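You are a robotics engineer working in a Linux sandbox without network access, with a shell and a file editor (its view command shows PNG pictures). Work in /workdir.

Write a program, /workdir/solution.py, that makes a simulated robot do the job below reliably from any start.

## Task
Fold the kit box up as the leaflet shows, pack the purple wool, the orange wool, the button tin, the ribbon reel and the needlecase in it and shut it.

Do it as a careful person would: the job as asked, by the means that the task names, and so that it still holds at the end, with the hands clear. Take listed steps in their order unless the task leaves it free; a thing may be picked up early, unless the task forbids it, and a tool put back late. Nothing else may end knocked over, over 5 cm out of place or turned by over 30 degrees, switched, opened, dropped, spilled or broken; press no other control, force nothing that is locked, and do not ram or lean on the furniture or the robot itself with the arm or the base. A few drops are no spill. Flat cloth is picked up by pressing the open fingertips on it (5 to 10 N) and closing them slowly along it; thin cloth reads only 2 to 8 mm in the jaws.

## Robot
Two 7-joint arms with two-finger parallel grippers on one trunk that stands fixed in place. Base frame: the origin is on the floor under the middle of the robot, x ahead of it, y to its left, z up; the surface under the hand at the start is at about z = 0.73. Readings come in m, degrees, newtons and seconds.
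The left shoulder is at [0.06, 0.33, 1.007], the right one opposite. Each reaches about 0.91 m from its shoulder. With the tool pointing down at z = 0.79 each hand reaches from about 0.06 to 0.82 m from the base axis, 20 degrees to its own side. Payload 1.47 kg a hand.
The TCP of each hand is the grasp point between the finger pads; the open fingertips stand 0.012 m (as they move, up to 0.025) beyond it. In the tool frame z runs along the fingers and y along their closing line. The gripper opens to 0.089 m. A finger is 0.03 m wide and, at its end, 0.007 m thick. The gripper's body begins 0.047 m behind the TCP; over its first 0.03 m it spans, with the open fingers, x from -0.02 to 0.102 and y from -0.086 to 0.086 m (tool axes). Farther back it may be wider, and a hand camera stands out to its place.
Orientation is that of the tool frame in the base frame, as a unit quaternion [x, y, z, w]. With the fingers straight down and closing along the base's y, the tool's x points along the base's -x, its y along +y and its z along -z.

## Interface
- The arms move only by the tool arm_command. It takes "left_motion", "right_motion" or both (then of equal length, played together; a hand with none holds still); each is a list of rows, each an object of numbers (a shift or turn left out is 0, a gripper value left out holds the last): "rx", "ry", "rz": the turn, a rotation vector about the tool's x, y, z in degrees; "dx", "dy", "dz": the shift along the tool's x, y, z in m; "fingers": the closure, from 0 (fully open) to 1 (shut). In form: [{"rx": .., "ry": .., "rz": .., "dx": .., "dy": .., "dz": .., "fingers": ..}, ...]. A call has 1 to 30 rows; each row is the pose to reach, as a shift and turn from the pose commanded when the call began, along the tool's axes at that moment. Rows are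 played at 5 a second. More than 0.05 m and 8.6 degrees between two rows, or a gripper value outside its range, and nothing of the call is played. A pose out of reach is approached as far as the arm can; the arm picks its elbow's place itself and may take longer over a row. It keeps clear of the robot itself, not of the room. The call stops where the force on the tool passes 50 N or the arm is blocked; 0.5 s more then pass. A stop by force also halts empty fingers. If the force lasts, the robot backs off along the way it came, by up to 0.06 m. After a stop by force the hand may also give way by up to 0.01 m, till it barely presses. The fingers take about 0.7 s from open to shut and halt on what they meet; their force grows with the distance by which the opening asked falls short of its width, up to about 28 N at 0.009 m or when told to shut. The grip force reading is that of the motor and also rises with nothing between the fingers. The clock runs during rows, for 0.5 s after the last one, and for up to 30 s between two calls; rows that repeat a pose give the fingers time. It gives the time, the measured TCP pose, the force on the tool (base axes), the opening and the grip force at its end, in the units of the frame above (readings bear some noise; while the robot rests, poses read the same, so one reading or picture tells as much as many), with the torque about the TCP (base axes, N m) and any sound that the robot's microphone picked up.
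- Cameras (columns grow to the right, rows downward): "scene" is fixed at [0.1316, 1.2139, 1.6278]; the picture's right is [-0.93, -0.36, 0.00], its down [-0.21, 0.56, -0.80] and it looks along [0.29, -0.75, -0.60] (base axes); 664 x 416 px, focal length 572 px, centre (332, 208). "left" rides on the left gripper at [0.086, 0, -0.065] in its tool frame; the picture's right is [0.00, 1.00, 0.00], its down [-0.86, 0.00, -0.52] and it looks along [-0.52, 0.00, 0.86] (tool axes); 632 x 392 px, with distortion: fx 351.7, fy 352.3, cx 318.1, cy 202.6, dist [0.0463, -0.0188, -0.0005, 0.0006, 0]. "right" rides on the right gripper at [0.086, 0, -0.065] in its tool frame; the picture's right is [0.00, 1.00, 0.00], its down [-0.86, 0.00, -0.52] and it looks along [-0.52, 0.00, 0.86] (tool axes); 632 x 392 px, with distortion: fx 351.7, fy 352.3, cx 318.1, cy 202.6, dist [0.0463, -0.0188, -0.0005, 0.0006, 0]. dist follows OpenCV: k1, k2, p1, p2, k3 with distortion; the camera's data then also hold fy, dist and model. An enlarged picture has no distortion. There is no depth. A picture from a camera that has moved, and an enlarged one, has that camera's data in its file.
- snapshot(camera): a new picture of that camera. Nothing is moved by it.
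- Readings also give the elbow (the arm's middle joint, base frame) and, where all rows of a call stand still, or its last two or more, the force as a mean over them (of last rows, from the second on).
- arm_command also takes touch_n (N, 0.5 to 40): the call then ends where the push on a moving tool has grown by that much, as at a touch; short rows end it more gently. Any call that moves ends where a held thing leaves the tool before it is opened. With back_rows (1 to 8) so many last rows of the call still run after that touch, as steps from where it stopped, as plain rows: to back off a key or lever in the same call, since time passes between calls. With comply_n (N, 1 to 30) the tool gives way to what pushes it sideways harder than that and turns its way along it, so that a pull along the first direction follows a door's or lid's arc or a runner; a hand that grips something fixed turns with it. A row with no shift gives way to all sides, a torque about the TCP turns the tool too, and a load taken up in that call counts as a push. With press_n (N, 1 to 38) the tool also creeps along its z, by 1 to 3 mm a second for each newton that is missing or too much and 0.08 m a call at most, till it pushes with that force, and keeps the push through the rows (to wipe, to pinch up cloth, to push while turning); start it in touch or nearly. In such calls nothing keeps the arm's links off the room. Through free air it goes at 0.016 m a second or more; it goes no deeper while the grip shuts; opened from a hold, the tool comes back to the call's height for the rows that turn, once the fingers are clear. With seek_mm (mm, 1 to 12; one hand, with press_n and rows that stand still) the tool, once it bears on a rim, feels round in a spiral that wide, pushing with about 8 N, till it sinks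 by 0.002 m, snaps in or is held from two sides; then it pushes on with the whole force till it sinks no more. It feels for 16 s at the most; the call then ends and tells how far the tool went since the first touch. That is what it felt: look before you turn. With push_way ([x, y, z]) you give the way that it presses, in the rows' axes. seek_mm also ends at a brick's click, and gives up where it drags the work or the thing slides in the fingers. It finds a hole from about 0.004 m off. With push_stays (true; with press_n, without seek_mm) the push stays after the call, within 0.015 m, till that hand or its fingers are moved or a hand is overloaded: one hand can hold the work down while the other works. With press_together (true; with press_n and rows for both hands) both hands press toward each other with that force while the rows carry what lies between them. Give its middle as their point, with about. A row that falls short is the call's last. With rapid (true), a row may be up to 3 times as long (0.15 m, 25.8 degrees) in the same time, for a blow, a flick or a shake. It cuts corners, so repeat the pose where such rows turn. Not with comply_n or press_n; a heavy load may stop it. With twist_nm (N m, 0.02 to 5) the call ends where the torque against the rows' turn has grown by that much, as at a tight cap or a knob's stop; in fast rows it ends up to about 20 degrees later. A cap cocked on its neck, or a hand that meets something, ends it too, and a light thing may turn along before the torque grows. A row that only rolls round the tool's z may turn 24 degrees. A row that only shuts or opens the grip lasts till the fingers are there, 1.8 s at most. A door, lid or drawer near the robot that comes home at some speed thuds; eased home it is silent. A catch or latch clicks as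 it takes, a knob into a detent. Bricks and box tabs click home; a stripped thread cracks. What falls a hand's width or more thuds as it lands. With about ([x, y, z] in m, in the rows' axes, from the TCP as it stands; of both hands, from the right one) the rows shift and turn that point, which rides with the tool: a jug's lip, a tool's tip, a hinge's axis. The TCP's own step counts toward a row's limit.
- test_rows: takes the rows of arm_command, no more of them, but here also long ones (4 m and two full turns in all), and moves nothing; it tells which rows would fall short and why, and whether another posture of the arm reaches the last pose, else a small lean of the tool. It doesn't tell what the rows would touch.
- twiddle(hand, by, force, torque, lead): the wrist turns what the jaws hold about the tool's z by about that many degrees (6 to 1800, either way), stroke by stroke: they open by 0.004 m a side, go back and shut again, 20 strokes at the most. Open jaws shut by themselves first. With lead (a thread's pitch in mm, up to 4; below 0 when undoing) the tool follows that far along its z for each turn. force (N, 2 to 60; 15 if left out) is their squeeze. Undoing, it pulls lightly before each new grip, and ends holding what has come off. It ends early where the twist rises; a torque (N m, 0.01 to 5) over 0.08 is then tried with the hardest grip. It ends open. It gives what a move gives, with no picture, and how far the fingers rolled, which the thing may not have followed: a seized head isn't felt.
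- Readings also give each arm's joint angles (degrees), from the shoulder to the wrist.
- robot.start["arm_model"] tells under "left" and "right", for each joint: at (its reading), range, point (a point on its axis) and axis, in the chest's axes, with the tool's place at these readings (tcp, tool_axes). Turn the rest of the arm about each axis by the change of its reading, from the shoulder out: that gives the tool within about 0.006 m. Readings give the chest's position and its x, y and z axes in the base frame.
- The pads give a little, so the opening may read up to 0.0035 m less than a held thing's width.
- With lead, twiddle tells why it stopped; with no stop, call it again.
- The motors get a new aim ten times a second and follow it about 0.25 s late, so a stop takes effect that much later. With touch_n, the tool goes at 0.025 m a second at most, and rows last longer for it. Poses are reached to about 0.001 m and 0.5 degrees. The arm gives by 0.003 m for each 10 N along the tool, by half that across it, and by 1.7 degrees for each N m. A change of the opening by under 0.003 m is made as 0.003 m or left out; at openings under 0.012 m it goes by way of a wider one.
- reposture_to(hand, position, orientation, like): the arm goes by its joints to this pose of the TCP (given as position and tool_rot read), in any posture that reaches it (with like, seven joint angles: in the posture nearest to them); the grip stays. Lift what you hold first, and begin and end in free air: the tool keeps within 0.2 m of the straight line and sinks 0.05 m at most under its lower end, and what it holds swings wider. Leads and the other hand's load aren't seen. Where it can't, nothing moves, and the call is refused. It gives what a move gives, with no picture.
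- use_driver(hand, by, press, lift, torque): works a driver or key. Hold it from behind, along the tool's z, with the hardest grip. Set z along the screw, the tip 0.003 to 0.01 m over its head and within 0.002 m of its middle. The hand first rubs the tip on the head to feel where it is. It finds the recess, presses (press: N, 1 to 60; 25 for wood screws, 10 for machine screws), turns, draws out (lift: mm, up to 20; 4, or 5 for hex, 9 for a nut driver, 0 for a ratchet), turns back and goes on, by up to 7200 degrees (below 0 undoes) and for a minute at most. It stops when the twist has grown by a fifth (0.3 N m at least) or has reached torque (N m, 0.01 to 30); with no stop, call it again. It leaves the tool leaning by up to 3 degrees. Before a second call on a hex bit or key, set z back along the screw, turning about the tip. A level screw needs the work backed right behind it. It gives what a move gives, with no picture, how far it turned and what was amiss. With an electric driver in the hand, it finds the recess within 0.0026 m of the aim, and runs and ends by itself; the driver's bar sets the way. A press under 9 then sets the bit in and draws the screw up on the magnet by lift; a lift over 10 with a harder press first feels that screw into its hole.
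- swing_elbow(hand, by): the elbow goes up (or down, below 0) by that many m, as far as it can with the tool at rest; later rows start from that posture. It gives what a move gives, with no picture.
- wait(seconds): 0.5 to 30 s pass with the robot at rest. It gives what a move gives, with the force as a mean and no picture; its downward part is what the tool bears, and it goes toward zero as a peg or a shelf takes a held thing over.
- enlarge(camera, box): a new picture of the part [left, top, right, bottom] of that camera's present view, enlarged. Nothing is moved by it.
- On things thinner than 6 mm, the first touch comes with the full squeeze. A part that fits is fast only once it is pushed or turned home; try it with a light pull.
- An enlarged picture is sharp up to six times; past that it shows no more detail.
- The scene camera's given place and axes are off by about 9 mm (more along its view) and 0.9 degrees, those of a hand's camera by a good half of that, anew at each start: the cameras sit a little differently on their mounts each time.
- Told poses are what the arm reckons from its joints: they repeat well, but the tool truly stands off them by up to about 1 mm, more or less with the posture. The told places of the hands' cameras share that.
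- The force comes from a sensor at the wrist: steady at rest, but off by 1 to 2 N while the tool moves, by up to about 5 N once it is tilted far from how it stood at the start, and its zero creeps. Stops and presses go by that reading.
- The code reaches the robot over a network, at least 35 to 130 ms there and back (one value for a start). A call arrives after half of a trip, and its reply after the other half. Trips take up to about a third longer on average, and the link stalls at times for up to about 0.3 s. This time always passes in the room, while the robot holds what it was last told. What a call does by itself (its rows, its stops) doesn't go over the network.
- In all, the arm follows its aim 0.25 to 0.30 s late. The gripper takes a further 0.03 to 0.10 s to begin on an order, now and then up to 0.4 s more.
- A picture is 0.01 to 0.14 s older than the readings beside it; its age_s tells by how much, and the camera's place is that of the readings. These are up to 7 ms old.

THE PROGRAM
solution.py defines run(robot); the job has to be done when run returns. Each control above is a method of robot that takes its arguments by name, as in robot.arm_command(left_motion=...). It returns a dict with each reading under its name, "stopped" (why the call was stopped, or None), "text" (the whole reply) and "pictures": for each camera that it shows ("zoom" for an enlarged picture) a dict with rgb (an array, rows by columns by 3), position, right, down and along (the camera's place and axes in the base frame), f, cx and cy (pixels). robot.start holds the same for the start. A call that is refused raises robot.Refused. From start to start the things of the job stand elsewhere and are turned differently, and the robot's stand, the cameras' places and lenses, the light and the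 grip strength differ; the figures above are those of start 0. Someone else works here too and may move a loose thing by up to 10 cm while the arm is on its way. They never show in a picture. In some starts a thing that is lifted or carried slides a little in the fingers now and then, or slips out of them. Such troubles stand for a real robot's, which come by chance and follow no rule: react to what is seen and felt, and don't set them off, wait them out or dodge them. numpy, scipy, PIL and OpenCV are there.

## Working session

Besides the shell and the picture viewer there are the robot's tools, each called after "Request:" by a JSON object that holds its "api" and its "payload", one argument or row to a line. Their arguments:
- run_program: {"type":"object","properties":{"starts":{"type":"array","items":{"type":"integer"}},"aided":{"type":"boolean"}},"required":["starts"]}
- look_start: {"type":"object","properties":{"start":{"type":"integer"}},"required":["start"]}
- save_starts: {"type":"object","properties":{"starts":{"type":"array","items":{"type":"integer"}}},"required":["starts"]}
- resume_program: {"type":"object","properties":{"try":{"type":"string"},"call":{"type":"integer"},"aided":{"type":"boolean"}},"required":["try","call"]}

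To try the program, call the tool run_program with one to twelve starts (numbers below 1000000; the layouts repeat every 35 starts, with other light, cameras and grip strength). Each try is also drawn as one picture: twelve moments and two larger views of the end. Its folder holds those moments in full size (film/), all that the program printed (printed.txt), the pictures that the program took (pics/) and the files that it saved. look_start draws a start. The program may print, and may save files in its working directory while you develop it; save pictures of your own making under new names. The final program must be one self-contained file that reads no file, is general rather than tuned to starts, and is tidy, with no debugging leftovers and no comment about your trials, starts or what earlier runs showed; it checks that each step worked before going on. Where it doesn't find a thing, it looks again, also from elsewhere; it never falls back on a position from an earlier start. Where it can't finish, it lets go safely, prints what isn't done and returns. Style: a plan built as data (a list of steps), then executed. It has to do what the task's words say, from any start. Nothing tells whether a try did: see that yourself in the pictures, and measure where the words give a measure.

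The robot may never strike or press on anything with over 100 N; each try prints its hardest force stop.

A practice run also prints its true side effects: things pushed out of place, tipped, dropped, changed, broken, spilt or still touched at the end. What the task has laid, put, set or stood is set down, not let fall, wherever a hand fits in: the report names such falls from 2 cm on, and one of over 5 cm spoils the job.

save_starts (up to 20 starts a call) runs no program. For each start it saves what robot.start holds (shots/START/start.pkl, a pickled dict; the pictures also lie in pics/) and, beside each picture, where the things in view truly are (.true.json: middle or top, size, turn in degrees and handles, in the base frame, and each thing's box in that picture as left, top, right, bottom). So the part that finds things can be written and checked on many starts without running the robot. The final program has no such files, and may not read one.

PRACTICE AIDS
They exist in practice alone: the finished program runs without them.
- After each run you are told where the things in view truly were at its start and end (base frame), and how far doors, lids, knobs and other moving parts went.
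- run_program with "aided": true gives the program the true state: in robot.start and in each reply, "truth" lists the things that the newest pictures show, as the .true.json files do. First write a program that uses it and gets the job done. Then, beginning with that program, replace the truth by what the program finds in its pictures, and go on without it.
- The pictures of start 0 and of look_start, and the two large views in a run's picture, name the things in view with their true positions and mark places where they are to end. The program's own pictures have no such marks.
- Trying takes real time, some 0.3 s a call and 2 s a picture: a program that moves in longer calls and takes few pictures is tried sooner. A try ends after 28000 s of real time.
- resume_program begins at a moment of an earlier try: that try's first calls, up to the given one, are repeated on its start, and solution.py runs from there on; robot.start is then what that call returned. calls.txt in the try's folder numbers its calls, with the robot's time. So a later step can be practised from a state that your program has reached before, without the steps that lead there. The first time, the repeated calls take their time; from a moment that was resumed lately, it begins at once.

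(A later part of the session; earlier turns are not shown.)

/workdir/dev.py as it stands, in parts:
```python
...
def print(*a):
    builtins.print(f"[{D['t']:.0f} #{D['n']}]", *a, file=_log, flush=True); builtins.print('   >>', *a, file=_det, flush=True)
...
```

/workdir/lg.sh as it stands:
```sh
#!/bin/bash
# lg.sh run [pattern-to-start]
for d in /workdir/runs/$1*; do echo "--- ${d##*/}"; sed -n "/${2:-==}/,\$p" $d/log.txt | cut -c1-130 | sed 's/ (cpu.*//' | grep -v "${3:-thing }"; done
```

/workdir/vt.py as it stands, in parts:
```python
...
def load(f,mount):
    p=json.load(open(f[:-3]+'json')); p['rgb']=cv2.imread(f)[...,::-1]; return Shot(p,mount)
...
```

```bash
cd /workdir; ./lg.sh 060 "== lay"
```

```text
--- 060_start0
[95 #65] == lay the blank square
[101 #69]   fit 491 285 -51.3 err(0.4 0.7 -0.3) 1325 / 1400
[136 #85]   fit 465 182 -17.1 err(-0.4 -0.0 -0.1) 1475 / 1545
[166 #100]   fit 481 168 -4.8 err(0.3 -0.1 0.2) 1485 / 1555
[166 #100] == measure the blank at the work place
[196 #123]   fit 481 168 -4.7 err(-0.0 -0.3 0.3) 5210 / 6050
[196 #123] == raise the side walls
[208 #130]   fit 481 167 -4.7 err(-0.5 -0.6 0.3) 770 / 855
[259 #152]   fit 483 168 -4.9 err(-0.1 -0.3 0.1) 525 / 915
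[259 #152]   fold ('side', 1) 93.0 true 92.2
[259 #152]   fold ('side', -1) 93.0 true 92.3
[259 #152] == turn in the front ears
[274 #160]   fit 479 168 -5.3 err(-0.1 3.0 -0.3) 910 / 1250
[310 #174]   fit 478 167 -5.3 err(-0.8 2.4 -0.3) 920 / 1245
[310 #174]   fold ('ear', 1, -1) 84.0 true 86.0
[310 #174]   fold ('ear', -1, -1) 81.0 true 86.0
[310 #174] == raise the front wall
[358 #199]   fit 479 168 -5.3 err(-1.2 1.7 -0.3) 1595 / 2045
[358 #199]   fold front 45.0 true 46.8
[358 #199] == roll the front wall over and lock it
[399 #222]   fit 479 168 -5.6 err(-1.7 2.3 -0.6) 855 / 1115
[399 #222]   fold front 129.0 true 89.4
[399 #222] == turn in the back ears
[411 #230]   fit 475 168 -5.4 err(-0.1 -0.8 -0.4) 595 / 880
[447 #244]   fit 475 168 -5.4 err(-1.0 -0.6 -0.4) 480 / 660
[447 #244]   fold ('ear', 1, 1) 33.0 true 86.1
[447 #244]   fold ('ear', -1, 1) 30.0 true 86.8
[447 #244] == fold the wings
[461 #253]   fit 476 170 -5.4 err(-0.2 0.4 -0.4) 820 / 920
[510 #277]   fit 476 171 -5.4 err(-0.0 0.7 -0.4) 460 / 665
[510 #277]   fold ('wing', 1) 93.0 true 90.1
[510 #277]   fold ('wing', -1) 96.0 true 90.1
[510 #277] == fold the flap
[536 #289]   fit 475 172 -5.6 err(-1.0 2.1 -0.6) 450 / 595
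[536 #289]   fold flap 60.0 true 53.8
[536 #289] == raise the back wall
[549 #298]   fit 475 164 -5.8 err(0.1 -2.0 -0.8) 335 / 795
[549 #298]   fit 475 164 -5.7 err(0.2 -1.6 -0.7) 335 / 810
[549 #298]   ** box replaced by the truth
[574 #308]   fit 475 165 -5.6 err(0.1 -0.7 0.4) 565 / 1020
[574 #308]   fold back 39.0 true 39.5
[574 #308] == pack the purple wool
[620 #338]   fit 472 167 -5.3 err(-1.7 2.7 0.7) 110 / 180
[620 #338]   fit 459 133 16.5 err(-10.7 -31.8 22.5) 20 / 465
[620 #338]   ** box replaced by the truth
[631 #344]   fit 472 167 -5.6 err(-1.4 1.5 0.4) 410 / 525
[631 #344] == pack the orange wool
[646 #354]   fit 472 171 -5.4 err(-1.6 5.6 0.6) 145 / 340
[646 #354]   fit 472 171 -5.5 err(-1.6 5.6 0.5) 145 / 330
[646 #354]   ** box replaced by the truth
[656 #360]   fit 472 166 -5.6 err(-1.4 1.0 0.4) 415 / 555
[656 #360] == pack the button tin
[695 #387]   fit 471 163 -2.9 err(-1.6 -2.5 3.1) 120 / 235
[695 #387]   fit 487 123 -30.8 err(17.9 -40.2 -24.8) 45 / 485
[695 #387]   ** box replaced by the truth
[707 #393]   fit 472 167 -5.6 err(-1.4 1.5 0.4) 440 / 550
[707 #393] == pack the ribbon reel
[726 #405]   fit 472 163 -3.6 err(-1.1 -2.2 2.4) 95 / 305
[726 #405]   fit 456 144 8.3 err(-15.2 -22.3 14.3) 65 / 440
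[726 #405]   ** box replaced by the truth
[738 #411]   fit 472 166 -5.6 err(-1.1 0.9 0.4) 440 / 565
[738 #411] == pack the needlecase
[750 #420]   fit 472 166 -5.8 err(-1.3 1.3 0.2) 155 / 270
[750 #420]   fit 468 124 -40.5 err(-0.8 -41.8 -34.5) 30 / 535
[750 #420]   ** box replaced by the truth
[761 #426]   fit 472 166 -5.7 err(-1.4 0.9 0.3) 455 / 590
[761 #426] == shut the lid
[764 #429]   fit 472 166 -5.6 err(-0.7 1.1 0.4) 470 / 600
[812 #450]   fit 473 165 -5.6 err(-1.0 2.2 0.4) 735 / 825
[812 #450]   fold lid 87.0 true 94.1
[817 #452] The box is folded, packed and shut.
[817 #452] end fro=89 top=92 e--=90 inn=87 s-=90 e+-=90 s+=90 bac=88 e-+=90 e++=90 lid=94 w-=90 w+=89 fla=86
--- 060_start30
[115 #78] == lay the blank square
[121 #82]   fit 630 341 17.9 err(2.2 -0.2 -0.1) 1490 / 1560
[160 #98]   fit 504 171 -0.8 err(2.5 0.0 0.2) 1560 / 1630
[189 #113]   fit 486 168 -3.7 err(2.2 0.1 0.3) 1490 / 1560
[189 #113] == measure the blank at the work place
[220 #136]   fit 485 168 -3.7 err(0.9 -0.4 0.3) 5420 / 6255
[220 #136] == raise the side walls
[232 #143]   fit 486 168 -3.7 err(0.9 -0.1 0.3) 770 / 845
[283 #165]   fit 487 168 -3.8 err(1.0 -0.0 0.2) 525 / 885
[283 #165]   fold ('side', 1) 96.0 true 92.4
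[283 #165]   fold ('side', -1) 96.0 true 92.3
[283 #165] == turn in the front ears
[296 #173]   fit 482 165 -4.1 err(0.3 0.3 -0.1) 960 / 1230
[333 #187]   fit 482 166 -4.1 err(0.0 0.9 -0.1) 1005 / 1285
[333 #187]   fold ('ear', 1, -1) 66.0 true 87.6
[333 #187]   fold ('ear', -1, -1) 66.0 true 85.2
[333 #187] == raise the front wall
[372 #208]   fit 482 167 -4.1 err(0.4 1.3 -0.1) 1395 / 1665
[372 #208]   fold front 45.0 true 47.0
[372 #208] == roll the front wall over and lock it
[414 #231]   fit 482 167 -4.2 err(0.3 1.2 -0.2) 910 / 1260
[414 #231]   fold front 129.0 true 89.4
[414 #231] == turn in the back ears
[427 #239]   fit 478 169 -4.4 err(0.4 0.3 -0.4) 610 / 800
[462 #253]   fit 478 169 -4.5 err(0.3 0.5 -0.5) 510 / 685
[462 #253]   fold ('ear', 1, 1) 30.0 true 85.5
[462 #253]   fold ('ear', -1, 1) 30.0 true 86.9
[462 #253] == fold the wings
[478 #262]   fit 480 172 -4.2 err(1.1 1.5 -0.2) 775 / 1065
[514 #280]   fit 479 173 -4.4 err(0.2 1.9 -0.4) 495 / 845
[514 #280]   fold ('wing', 1) 93.0 true 90.3
[514 #280]   fold ('wing', -1) 93.0 true 90.3
[514 #280] == fold the flap
[539 #292]   fit 479 173 -4.6 err(-0.6 2.4 -0.6) 370 / 690
[539 #292]   fold flap 63.0 true 62.5
[539 #292] == raise the back wall
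[552 #301]   fit 479 166 -4.6 err(2.2 -1.3 -0.6) 335 / 815
[552 #301]   fit 478 166 -3.8 err(1.0 -0.4 0.2) 330 / 790
[552 #301]   ** box replaced by the truth
[580 #311]   fit 478 167 -3.8 err(0.8 -1.1 0.2) 605 / 1025
[580 #311]   fold back 39.0 true 39.4
[580 #311] == pack the purple wool
[602 #324]   fit 475 165 -4.1 err(0.2 -0.6 -0.1) 140 / 345
[602 #324]   fit 465 152 5.3 err(-9.5 -15.0 9.3) 110 / 430
[602 #324]   ** box replaced by the truth
[612 #330]   fit 476 166 -3.7 err(0.5 -0.2 0.3) 430 / 545
[612 #330] == pack the orange wool
[624 #339]   fit 476 173 -3.8 err(0.5 6.6 0.2) 135 / 310
[624 #339]   fit 476 173 -3.8 err(0.5 6.6 0.2) 130 / 305
[624 #339]   ** box replaced by the truth
[634 #345]   fit 476 166 -3.8 err(0.9 -0.2 0.2) 445 / 540
[634 #345] == pack the button tin
[650 #355]   fit 475 162 -1.1 err(0.0 -4.3 2.9) 170 / 335
[650 #355]   fit 475 162 -1.1 err(-0.0 -4.4 2.9) 170 / 305
[650 #355]   ** box replaced by the truth
[662 #361]   fit 476 166 -3.8 err(0.5 -0.3 0.2) 440 / 525
[662 #361] == pack the ribbon reel
[708 #397] pack the ribbon reel: the ribbon reel is not in the grip
[730 #412]   fit 471 155 3.4 err(-3.7 -11.1 7.4) 175 / 500
[730 #412]   fit 625 82 -54.7 err(155.8 -73.6 -50.7) 10 / 265
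[730 #412]   ** box replaced by the truth
[741 #418]   fit 476 167 -3.8 err(0.8 0.7 0.2) 435 / 555
[741 #418] == pack the needlecase
[761 #428]   fit 476 166 -3.3 err(0.7 -0.3 0.7) 185 / 325
[761 #428]   fit 452 121 23.7 err(-19.5 -46.9 27.7) 60 / 500
[761 #428]   ** box replaced by the truth
[772 #434]   fit 476 166 -3.7 err(1.0 0.1 0.3) 450 / 565
[772 #434] == shut the lid
[774 #437]   fit 476 166 -3.8 err(1.0 0.3 0.2) 490 / 595
[823 #458]   fit 476 162 -4.1 err(0.8 0.3 -0.1) 725 / 815
[823 #458]   fold lid 87.0 true 93.6
[828 #460] The box is folded, packed and shut.
[828 #460] end s-=90 e-+=89 e--=90 bac=88 w-=89 fro=89 top=91 lid=94 inn=88 fla=86 w+=89 e++=89 s+=90 e+-=90
--- 060_start6
[50 #34] == lay the blank square
[56 #38]   fit 567 162 125.0 err(-2.5 1.2 0.0) 1335 / 1390
[105 #56]   fit 446 172 31.7 err(0.1 -0.2 -0.3) 1735 / 1820
[140 #71]   fit 474 172 -1.7 err(-0.0 -0.5 -0.7) 1485 / 1560
[140 #71] == measure the blank at the work place
[170 #94]   fit 474 171 -1.6 err(-0.4 -0.6 -0.6) 5690 / 6665
[170 #94] == raise the side walls
[182 #101]   fit 475 172 -1.5 err(0.3 -1.2 -0.5) 770 / 840
[235 #125]   fit 477 172 -1.8 err(0.7 -1.3 0.2) 705 / 985
[235 #125]   fold ('side', 1) 96.0 true 92.9
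[235 #125]   fold ('side', -1) 93.0 true 92.3
[235 #125] == turn in the front ears
[250 #134]   fit 472 169 -2.1 err(0.2 -0.7 -0.1) 1065 / 1460
[286 #148]   fit 472 170 -2.1 err(-0.7 -0.5 -0.1) 1225 / 1580
[286 #148]   fold ('ear', 1, -1) 42.0 true 86.3
[286 #148]   fold ('ear', -1, -1) 57.0 true 86.5
[286 #148] == raise the front wall
[325 #168] raise the front wall: the edge slips off the finger
[344 #181]   fit 471 173 -1.9 err(-0.2 -44.9 0.1) 245 / 1520
[344 #181]   fit 473 218 -2.0 err(-0.5 -0.5 0.0) 750 / 1155
[394 #210]   fit 474 219 -1.6 err(-0.1 -0.6 -0.6) 1705 / 2050
[394 #210]   fold front 42.0 true 48.0
[394 #210] == roll the front wall over and lock it
[434 #232]   fit 473 219 -2.0 err(-0.0 -0.7 -0.0) 905 / 1185
[434 #232]   fold front 126.0 true 89.4
[434 #232] == turn in the back ears
[448 #241]   fit 471 219 -2.1 err(0.7 -0.7 -0.1) 780 / 965
[484 #255]   fit 471 219 -2.0 err(1.1 -0.8 0.0) 660 / 815
[484 #255]   fold ('ear', 1, 1) 30.0 true 86.7
[484 #255]   fold ('ear', -1, 1) 33.0 true 86.2
[484 #255] == fold the wings
[496 #262] fold the wings: a pose is out of reach
[506 #269] fold the wings: a pose is out of reach
[517 #276] fold the wings: a pose is out of reach
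[522 #279] Not done: fold the wings; fold the flap; raise the back wall; pack the purple wool; pack the orange wool; pack the butt
[522 #279] end e++=87 bac=-0 w+=0 lid=0 s+=90 fla=0 e-+=86 w-=0 e+-=90 fro=89 s-=90 top=88 e--=90 inn=91
```

View /workdir/runs/060_start30/film.png

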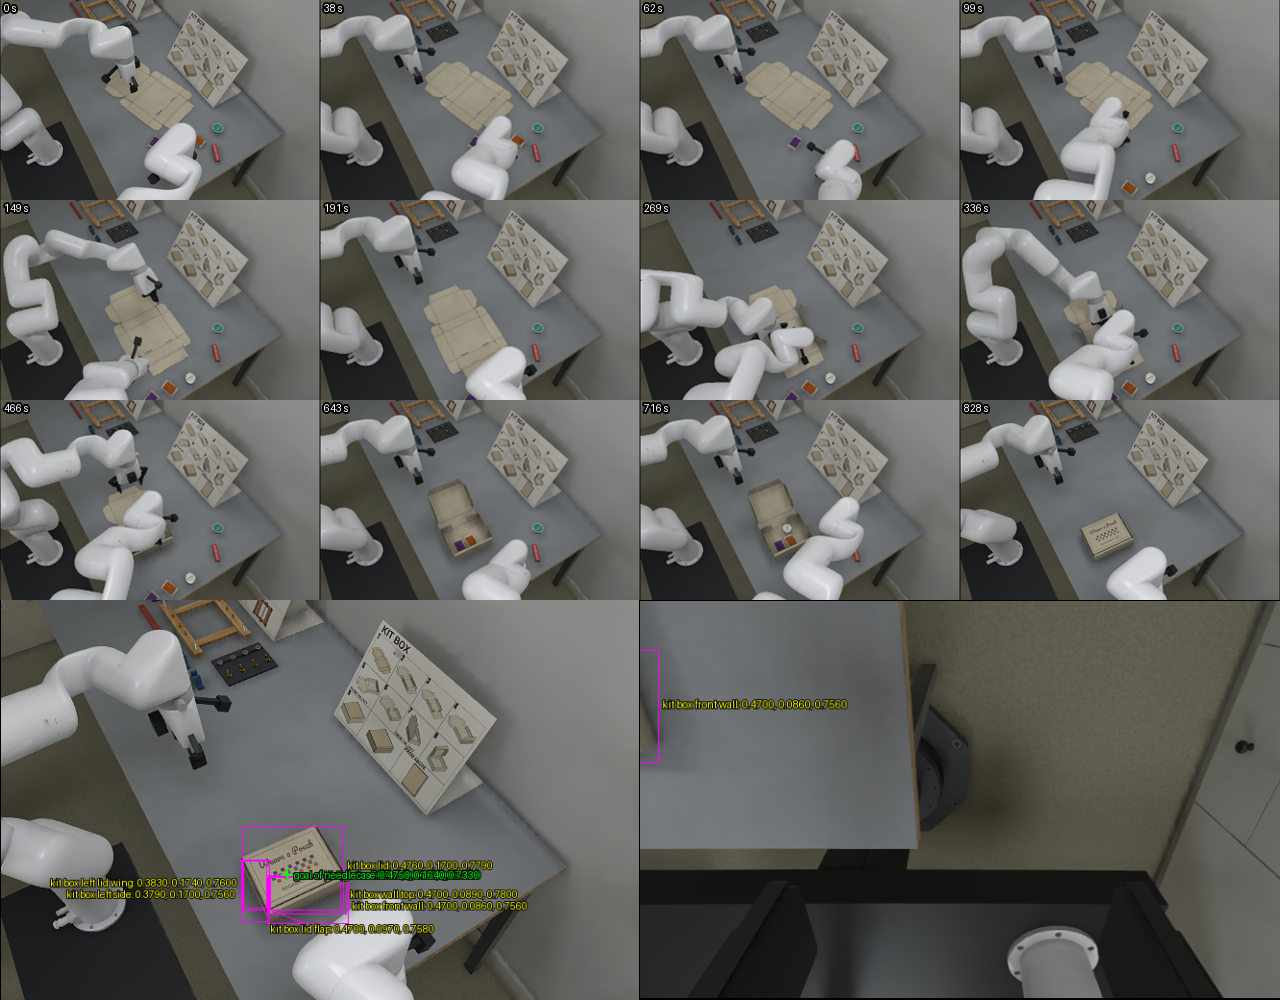

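```bash
cd /workdir; grep -v ">>" runs/060_start6/detail.txt | sed -n '149,168p' | cut -c1-150; grep -v ">>" runs/060_start0/detail.txt | sed -n '430,450p' | cut -c1-190;  grep -v ">>" runs/060_start30/detail.txt | sed -n '362,398p' | grep -v "rise\|swing" | cut -c1-150
```

```text
#149 289.7 swing:512<travel:523 L(-1 -1 30)
#150 291.9 travel:524<lift_edge:924 L(-1 -1 30) w80.0
#151 293.3 lift_edge:926<crease_front:988 L(-1 -1 30) w80.0 STOP row 4 (right hand): the force on the tool changed by as much as 
#152 294.6 lift_edge:929<crease_front:988 L(-1 -1 29) R(-1 -2 5) w80.6
#153 296.6 press:496<lift_edge:930 L(-1 -1 29) R(-2 -7 5) w82.6
#154 300.4 lift_edge:934<crease_front:988 L(-1 -1 30) w80.0 fro=2 top=3 inn=-2
#155 302.2 rise:504<travel:520 L(-1 -0 30) w80.0
#156 303.9 travel:524<lift_edge:924 L(-1 -1 30) w80.0
#157 305.4 lift_edge:926<crease_front:988 L(-1 -0 30) w80.0 STOP row 4 (right hand): the force on the tool changed by as much as 
#158 306.6 lift_edge:929<crease_front:988 L(-1 -1 30) R(-1 -1 4) w80.6
#159 308.6 press:496<lift_edge:930 L(-1 -0 29) R(-2 -7 5) w82.6
#160 310.3 lift_edge:934<crease_front:988 L(-1 0 30) R(-0 -1 0) w80.3 top=7 inn=1 fro=3 STOP row 4 (right hand): the held thing left the tool; the com
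#161 311.1 lift_edge:934<crease_front:988 L(-1 0 30) R(-1 -6 1) w81.3 fro=5
#162 314.2 lift_edge:934<crease_front:988 L(-1 0 30) R(0 -2 1) w80.3 inn=10 top=17 fro=52
#163 315.2 rise:504<travel:520 L(-1 -0 30) w80.0 top=5 inn=0 fro=21
#164 316.9 travel:524<lift_edge:924 L(-1 -0 29) w80.0 fro=16
#165 318.0 lift_edge:926<crease_front:988 L(-1 -0 29) R(-1 1 0) w80.0 STOP row 3 (right hand): the force on the tool changed by as much as 
#166 319.2 lift_edge:929<crease_front:988 L(-1 0 30) w80.0 fro=14
#167 321.3 press:496<lift_edge:930 L(-1 0 29) R(-2 -7 2) w82.6 fro=17
#168 325.1 lift_edge:934<crease_front:988 L(-1 0 29) w80.0 inn=5 top=12 fro=64
#430 766.0 swing:512<travel:523 L(-1 -1 -1)
#431 768.1 travel:524<shut:1088 L(-1 -1 -1) w0.0
#432 769.8 travel:524<pin:598 L(-1 -1 -1) w0.0
#433 771.2 pin:599<shut:1089 L(-1 -1 -1) w0.0
#434 773.6 press:496<pin:600 L(-1 -1 -1) R(-3 -1 15) w0.0 KIT[474 166 1 y-6 t0]
#435 779.8 shut:1090 w0.0 R(-1 -1 17) lid=47 bac=90
#436 781.2 shut:1092 L(-1 -1 1) w86.8 R(-1 -1 18) lid=57 e-+=90
#437 783.0 shut:1093 L(-0 -1 1) w78.8 R(-1 -1 17) lid=60
#438 784.9 press:496<unpin:608 L(-1 -1 1) R(0 0 4) w0.0
#439 787.1 shut:1095 L(-1 -1 1) w0.0 lid=58 e++=90 KIT[474 163 1 y-6 t0] PUR[-48 -29 12 y84 t0] ORA[10 -27 12 y84 t0] BUT[24 40 12 y139 t0] RIB[-41 37 11 y8 t0] NEE[56 -20 11 y-95 t0]
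#440 788.7 shut:1096 w81.7 w0.0 lid=64
#441 792.9 shut:1097 L(-1 4 -0) R(-0 -5 1) w0.0 fla=114 lid=71 bac=86 KIT[475 167 1 y-5 t0] PUR[-48 -29 12 y85 t0] ORA[10 -28 12 y85 t0] BUT[26 40 12 y139 t0] RIB[-40 39 11 y8 t0] NEE[57 -21
#442 796.7 shut:1099 L(-2 4 2) w79.6 R(0 -4 1) w0.0 fla=103 lid=82
#443 799.1 shut:1101 L(-1 -0 1) w0.0 fla=92 KIT[474 163 1 y-6 t0] PUR[-47 -29 12 y84 t0] ORA[10 -27 12 y84 t0] BUT[25 41 12 y139 t0] RIB[-40 38 11 y8 t0] NEE[57 -20 11 y-95 t0]
#444 803.5 shut:1102 w78.8 lid=94 bac=88 fla=86
#445 805.6 shut:1103 w88.9
#446 806.8 rise:504<shut:1104 w88.9
#447 809.0 travel:524<shut:1105 w88.9
#448 810.4 rise:504<travel:520 w0.0
#449 811.8 travel:524<look_at_box:580 w88.9
#450 811.8 look:438<look_at_box:581
#362 663.0 travel:524<pack:776 L(-1 -1 0) w88.8
#364 667.2 travel:524<approach:692 L(-1 -1 0) w88.8
#365 667.2 look:438<approach:693
#368 672.2 travel:524<survey:651 L(-1 -1 0) w88.8
#369 672.2 look:438<survey:652
#371 676.0 travel:524<approach:692 L(-1 -1 0) w88.8
#372 676.0 look:438<approach:693
#373 677.4 travel:524<approach:692 L(-1 -1 0) w88.8
#374 677.4 look:438<approach:693
#375 678.7 pick_up:710<put_aside:756 L(-1 -1 -0) R(1 1 0) w78.4
#376 680.4 pick_up:711<put_aside:756 L(-1 -1 0) w78.4
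#377 682.2 fingers:491<pick_up:713 L(-1 -1 0) w50.0 RIB[786 28 9 y-176 t0]
#378 683.2 pick_up:715<put_aside:756 L(-1 -1 0) w50.0 RIB[786 28 35 y-176 t0]
#379 685.8 put_aside:758<pack:779 L(-1 -1 0) w50.0 RIB[620 -30 18 y-174 t0]
#380 687.3 set_down:722<put_aside:759 L(-1 -1 0) w50.0 RIB[620 -30 9 y-174 t0] STOP row 4 (right hand): the force on the tool changed by as much as 
#381 688.7 fingers:491<set_down:724 L(-1 -1 0) w70.4
#383 692.0 travel:524<approach:692 L(-1 -1 0) w88.8
#384 692.0 look:438<approach:693
#385 693.2 travel:524<approach:692 L(-1 -1 0) w88.8
#386 693.2 look:438<approach:693
#387 694.4 travel:524<approach:692 L(-1 -1 0) w88.8
#388 694.4 look:438<approach:693
#389 695.5 travel:524<approach:692 L(-1 -1 0) w88.8
#390 695.5 look:438<approach:693
#391 696.9 pick_up:710<pack:781 L(-2 -1 0) w78.8
#392 698.5 pick_up:711<pack:781 L(-1 -1 0) w78.8
#393 700.4 fingers:491<pick_up:713 L(-1 -1 0) w49.6
#394 701.6 pick_up:715<pack:781 L(-1 -1 0) w40.8 RIB[625 -25 8 y-177 t0] STOP row 1 (right hand): the held thing left the tool; the commanded 
#395 702.2 pick_up:715<pack:781 L(-1 -1 0) w40.8 STOP row 1 (right hand): the held thing left the tool; the commanded 
#396 703.0 pick_up:715 L(-1 -1 0) w40.8
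#397 707.7 pack:787 L(-1 -1 0) w40.8
#398 709.0 fingers:491<let_go:1140 L(-1 -1 0) w88.8
```

```bash
cd /workdir; grep -v ">>" runs/060_start6/detail.txt | sed -n '169,200p' | cut -c1-150; grep -n "BUT\[" runs/060_start6/detail.txt | cut -c1-170; grep -n "RIB\[" runs/060_start30/detail.txt | cut -c1-170 | head -5;  grep "thing " runs/060_start30/log.txt | tail -22 | cut -c1-100
```

```text
#169 326.9 press:496<unpin:608 L(2 0 5) w0.0 R(-1 -1 0) KIT[471 173 1 y-2 t0]
#170 328.4 rise:504<take_hold:623 w0.0 inn=1 top=6 fro=30 KIT[473 218 2 y-2 t0]
#171 329.8 fingers:491<let_go:1140 w9.9
#172 331.1 rise:504<let_go:1141 w9.9
#173 332.5 fingers:491<let_go:1140 w89.0
#174 333.9 rise:504<let_go:1141 w89.0
#175 336.1 swing:512<travel:523
#176 337.2 travel:524<take_hold:626 w89.0
#177 338.8 travel:524<pin:598 w0.0
#178 340.2 pin:599<take_hold:628 w0.0
#179 342.6 press:496<pin:600 L(-3 -0 26) w0.0
#180 343.7 travel:524<look_at_box:580 L(-0 -2 29) w89.0
#181 343.7 look:438<look_at_box:581
#182 346.8 swing:512<travel:523 L(0 -2 30)
#183 348.2 travel:524<lift_edge:924 L(0 -2 30) R(-1 0 2) w80.0 fro=19
#184 349.7 lift_edge:926<crease_front:988 L(-0 -2 30) R(0 -0 2) w80.0 fro=6 STOP row 4 (right hand): the force on the tool changed by as much as 
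#185 351.0 lift_edge:929<crease_front:988 L(0 -2 30) R(-1 -2 4) w80.6 fro=8
#186 353.0 press:496<lift_edge:930 L(0 -2 30) R(-2 -7 6) w82.6 fro=10
#187 354.6 lift_edge:934<crease_front:988 L(-0 -2 30) R(-0 -1 0) w80.3 fro=15 STOP row 4 (right hand): the held thing left the tool; the commanded 
#188 355.6 lift_edge:934<crease_front:988 L(-0 -2 30) w80.0 fro=18
#189 358.6 lift_edge:934<crease_front:988 L(-0 -2 31) w80.0 inn=5 top=12 fro=58
#190 359.6 rise:504<travel:520 L(-1 -1 31) w80.0 fro=25 inn=1 top=6
#191 361.3 travel:524<lift_edge:924 L(-1 -1 31) R(-1 0 1) w80.0 fro=16
#192 362.7 lift_edge:926<crease_front:988 L(-1 -1 30) R(0 -0 2) w80.0 fro=5 STOP row 4 (right hand): the force on the tool changed by as much as 
#193 364.1 lift_edge:929<crease_front:988 L(-1 -1 30) R(-1 -2 4) w80.6 fro=7
#194 366.2 press:496<lift_edge:930 L(-1 -1 30) R(-2 -7 6) w82.9
#195 367.9 lift_edge:934<crease_front:988 L(-1 -1 31) R(0 -1 1) w80.3 fro=16 STOP row 4 (right hand): the held thing left the tool; the commanded 
#196 368.9 lift_edge:934<crease_front:988 L(-1 -1 31) R(-1 -1 0) w80.3
#197 371.9 lift_edge:934<crease_front:988 L(-1 -1 30) R(-1 -2 -0) w80.0 inn=5 top=12 fro=58
#198 372.9 rise:504<travel:520 L(-1 -1 30) w80.0 fro=24 top=6 inn=1
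#199 374.6 travel:524<lift_edge:924 L(-1 -1 31) w80.0 fro=16
#200 375.7 lift_edge:926<crease_front:988 L(-1 -1 31) w80.0 fro=13 STOP row 3 (right hand): the force on the tool changed by as much as 
2:#1 4.0 swing:512<travel:523 KIT[567 165 1 y125 t0] PUR[823 -200 9 y-36 t0] ORA[566 -246 9 y44 t0] BUT[562 -85 9 y-52 t0] RIB[705 -165 8 y30 t0] NEE[717 -55 8 y-47 t0]
31:#25 38.2 pick_up:710<put_aside:756 w75.2 BUT[595 -105 9 y-51 t0]
32:#26 39.8 pick_up:711<put_aside:756 w74.9 BUT[644 -135 9 y-49 t0]
2:#1 4.1 swing:512<travel:523 KIT[628 341 1 y18 t0] PUR[495 123 9 y26 t0] ORA[670 28 9 y109 t0] BUT[538 -4 9 y9 t0] RIB[785 30 8 y-176 t0] NEE[702 -64 8 y65 t0]
453:#377 682.2 fingers:491<pick_up:713 L(-1 -1 0) w50.0 RIB[786 28 9 y-176 t0]
454:#378 683.2 pick_up:715<put_aside:756 L(-1 -1 0) w50.0 RIB[786 28 35 y-176 t0]
455:#379 685.8 put_aside:758<pack:779 L(-1 -1 0) w50.0 RIB[620 -30 18 y-174 t0]
456:#380 687.3 set_down:722<put_aside:759 L(-1 -1 0) w50.0 RIB[620 -30 9 y-174 t0] STOP row 4 (right hand): the force on the tool changed by as much as 
[36 #24]   thing button tin [539.  -2.   0.] err(1.8 2.0 -9.0)
[54 #37]   thing orange wool [668.  28. 108.] err(1.0 1.4 -0.6)
[76 #53]   thing orange wool [594. -16. 108.] err(0.0 -2.1 0.4)
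[98 #67]   thing purple wool [495. 124.  26.] err(0.9 0.9 -0.2)
[592 #318]   thing purple wool [349. -89.  18.] err(-1.6 -0.5 -0.3)
[612 #330]   thing purple wool [429. 143.  86.] err(-0.4 0.7 0.4)
[616 #333]   thing orange wool [440. -88. 111.] err(1.4 -0.1 -0.4)
[634 #345]   thing orange wool [483. 139.  86.] err(1.0 -1.0 -0.4)
[640 #349]   thing button tin [ 538. -100.    0.] err(0.8 -0.0 0.0)
[662 #361]   thing button tin [499. 201.   0.] err(2.6 1.2 -59.0)
[667 #365]   thing ribbon reel [786.  29. 180.] err(-1.4 1.1 -4.0)
[676 #372]   thing ribbon reel [786.  28. 155.] err(-0.9 2.2 -29.0)
[677 #374]   thing ribbon reel [786.  28. 150.] err(-0.7 2.1 -33.7)
[692 #384]   thing ribbon reel [618. -30.  90.] err(2.5 0.2 84.0)
[693 #386]   thing ribbon reel [620. -30.  45.] err(0.3 0.2 39.0)
[694 #388]   thing ribbon reel [618. -30.  90.] err(1.8 0.1 84.0)
[696 #390]   thing ribbon reel [620. -30.  90.] err(0.3 0.2 84.0)
[718 #404]   thing ribbon reel [625. -25. 180.] err(0.3 0.2 -3.0)
[719 #406]   thing ribbon reel [625. -25. 180.] err(0.3 0.2 -3.0)
[741 #418]   thing ribbon reel [438. 208. 180.] err(0.1 -1.0 -61.0)
[748 #422]   thing needlecase [702. -66.  65.] err(-1.6 -0.3 0.1)
[772 #434]   thing needlecase [531. 144.  86.] err(-1.4 1.4 0.2)
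```

```bash
cd /workdir; cat vt.py | cut -c1-220; grep "turn_ears" runs/060_start*/detail.txt | grep "e.*=1[45]" | cut -c17-130; python3 - <<'E'
import pickle
for s in pickle.load(open('/workdir/runs/060_start30/shots.pkl','rb')):
    if s['n']>140 and 'approach' not in s['who'] and 'survey' not in s['who']: print(s['n'],s['hand'][0],s['step'][:14],end='; ')
E
```

```text
import glob,json,sys,time,numpy as np,cv2
for f in ('src/1_model.py','src/2_vision.py'): exec(open('/workdir/'+f).read())
from lay import truth as truth0
def load(f,mount):
    p=json.load(open(f[:-3]+'json')); p['rgb']=cv2.imread(f)[...,::-1]; return Shot(p,mount)
CEN={'':(0,0),'front wall':(0,-101.1),'wall top':(0,-129),'inner wall':(0,-156.6),'back wall':(0,101),'lid':(0,197),'lid flap':(0,289),'left side':(-120.8,0),'right side':(120.8,0),'left front ear':(-121.4,-102),'right f
def tframe(L):
    P=[];Q=[]
    for t in L:
        k=t['name'][8:]
        if t['name'].startswith('kit box') and k in CEN and abs(t.get('now',0))<2: P.append(CEN[k]);Q.append(t['centre'][:2])
    P=np.array(P);Q=np.array(Q)*1000;p=(P-P.mean(0))@[1,1j];q=(Q-Q.mean(0))@[1,1j];a=np.angle((q*p.conj()).sum(),deg=True)
    return Frame(*(Q.mean(0)-spin(a).apply([*P.mean(0),0])[:2]),a)
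err=lambda F,G: np.round([*G.into(F.origin)[:2],wrap(F.yaw-G.yaw)],1)
def draw(shot,F,folds,k=2):
    im=cv2.resize(shot.rgb[...,::-1].clip(0,255).astype(np.uint8),None,fx=k,fy=k)
    for _,_,px,_ in silhouette(shot,layout(F,folds)):
        for q in px: cv2.circle(im,np.int32((q+0.5)*k).tolist(),1,(0,0,255),-1)
    return im
if __name__=='__main__':
    for d in sorted(glob.glob('runs/047_*')):
        s=int(d.split('start')[1]); L=sorted(glob.glob(d+'/pics/*_left.png'))[1:]; R=sorted(glob.glob(d+'/pics/*_right.png'))[1:]
        m={h:np.zeros(6) for h in HANDS}; t=time.time(); T=truth0(s); o=f'{s:2d}'
        if len(R)>=8:
            G=tframe(json.load(open(d+'/truth_c.json'))+json.load(open(d+'/truth_d.json')))
            S=[load(f,m['left']) for f in L[-3:]]+[load(f,m['right']) for f in R[-2:]]
            F,_,n=fit(S,Frame(*(G.origin[:2]+3),G.yaw+1),{},None,list(m.values()))
            o+=f' cal {err(F,G)} {n}'
        for k in (0,1):
            o+='\n   '
            for i,nm in enumerate(THINGS):
                G=Frame(*np.array(T[nm]['centre'][:2])*1000,T[nm]['yaw'])
                F=find_thing(load(R[0],m['right']),nm,(640,-80),330) if k==0 else find_thing(load(R[1+i],m['right']),nm,G.origin,130)
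                o+=' None' if F is None else ' (%.1f %.1f %s)'%(*(F.origin-G.origin)[:2],'%.0f'%wrap(F.yaw-G.yaw,180) if i in(0,1,4) else '')
        print(o,'%.1fs'%(time.time()-t))
detail.txt:#164 287.8 turn_ears:973 L(-1 -1 30) R(-1 -0 0) w0.0 e+-=152 s+=86
detail.txt:#169 301.6 turn_ears:973 L(-1 -1 30) w0.0 e--=152 s-=86
detail.txt:#234 425.3 turn_ears:973 L(-1 -0 -1) w0.0 e++=152
detail.txt:#239 439.1 turn_ears:973 w0.0 e-+=153
/detail.txt:#177 310.7 turn_ears:973 L(0 -2 29) w0.0 e+-=155 s+=87
/detail.txt:#182 324.9 turn_ears:973 L(-1 -1 30) w0.0 e--=150 s-=89
/detail.txt:#243 440.2 turn_ears:973 L(-1 -0 -0) w0.0 R(-0 -0 3) e++=151
/detail.txt:#248 454.1 turn_ears:973 w0.0 R(-0 -1 3) e-+=154
detail.txt:#138 264.1 turn_ears:973 L(-1 -1 30) R(-2 0 -0) w0.0 e+-=153 s+=87
detail.txt:#143 278.0 turn_ears:973 L(-1 -1 30) w0.0 e--=153 s-=88
detail.txt:#245 461.3 turn_ears:973 w0.0 R(-0 -0 2) e++=153
detail.txt:#250 475.4 turn_ears:973 w0.0 R(-1 -0 2) e-+=152
143 l raise the side; 165 l raise the side; 173 r turn in the fr; 187 r turn in the fr; 208 r raise the fron; 231 r roll the front; 239 l turn in the ba; 253 l turn in the ba; 262 l fold the wings; 280 l fold the wings; 292 l fold the flap; 301 l raise the back; 311 l raise the back; 324 r pack the purpl; 330 r pack the purpl; 339 r pack the orang; 345 r pack the orang; 355 r pack the butto; 361 r pack the butto; 412 r pack the ribbo; 418 r pack the ribbo; 428 r pack the needl; 434 r pack the needl; 437 r shut the lid; 458 r shut the lid; 
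```

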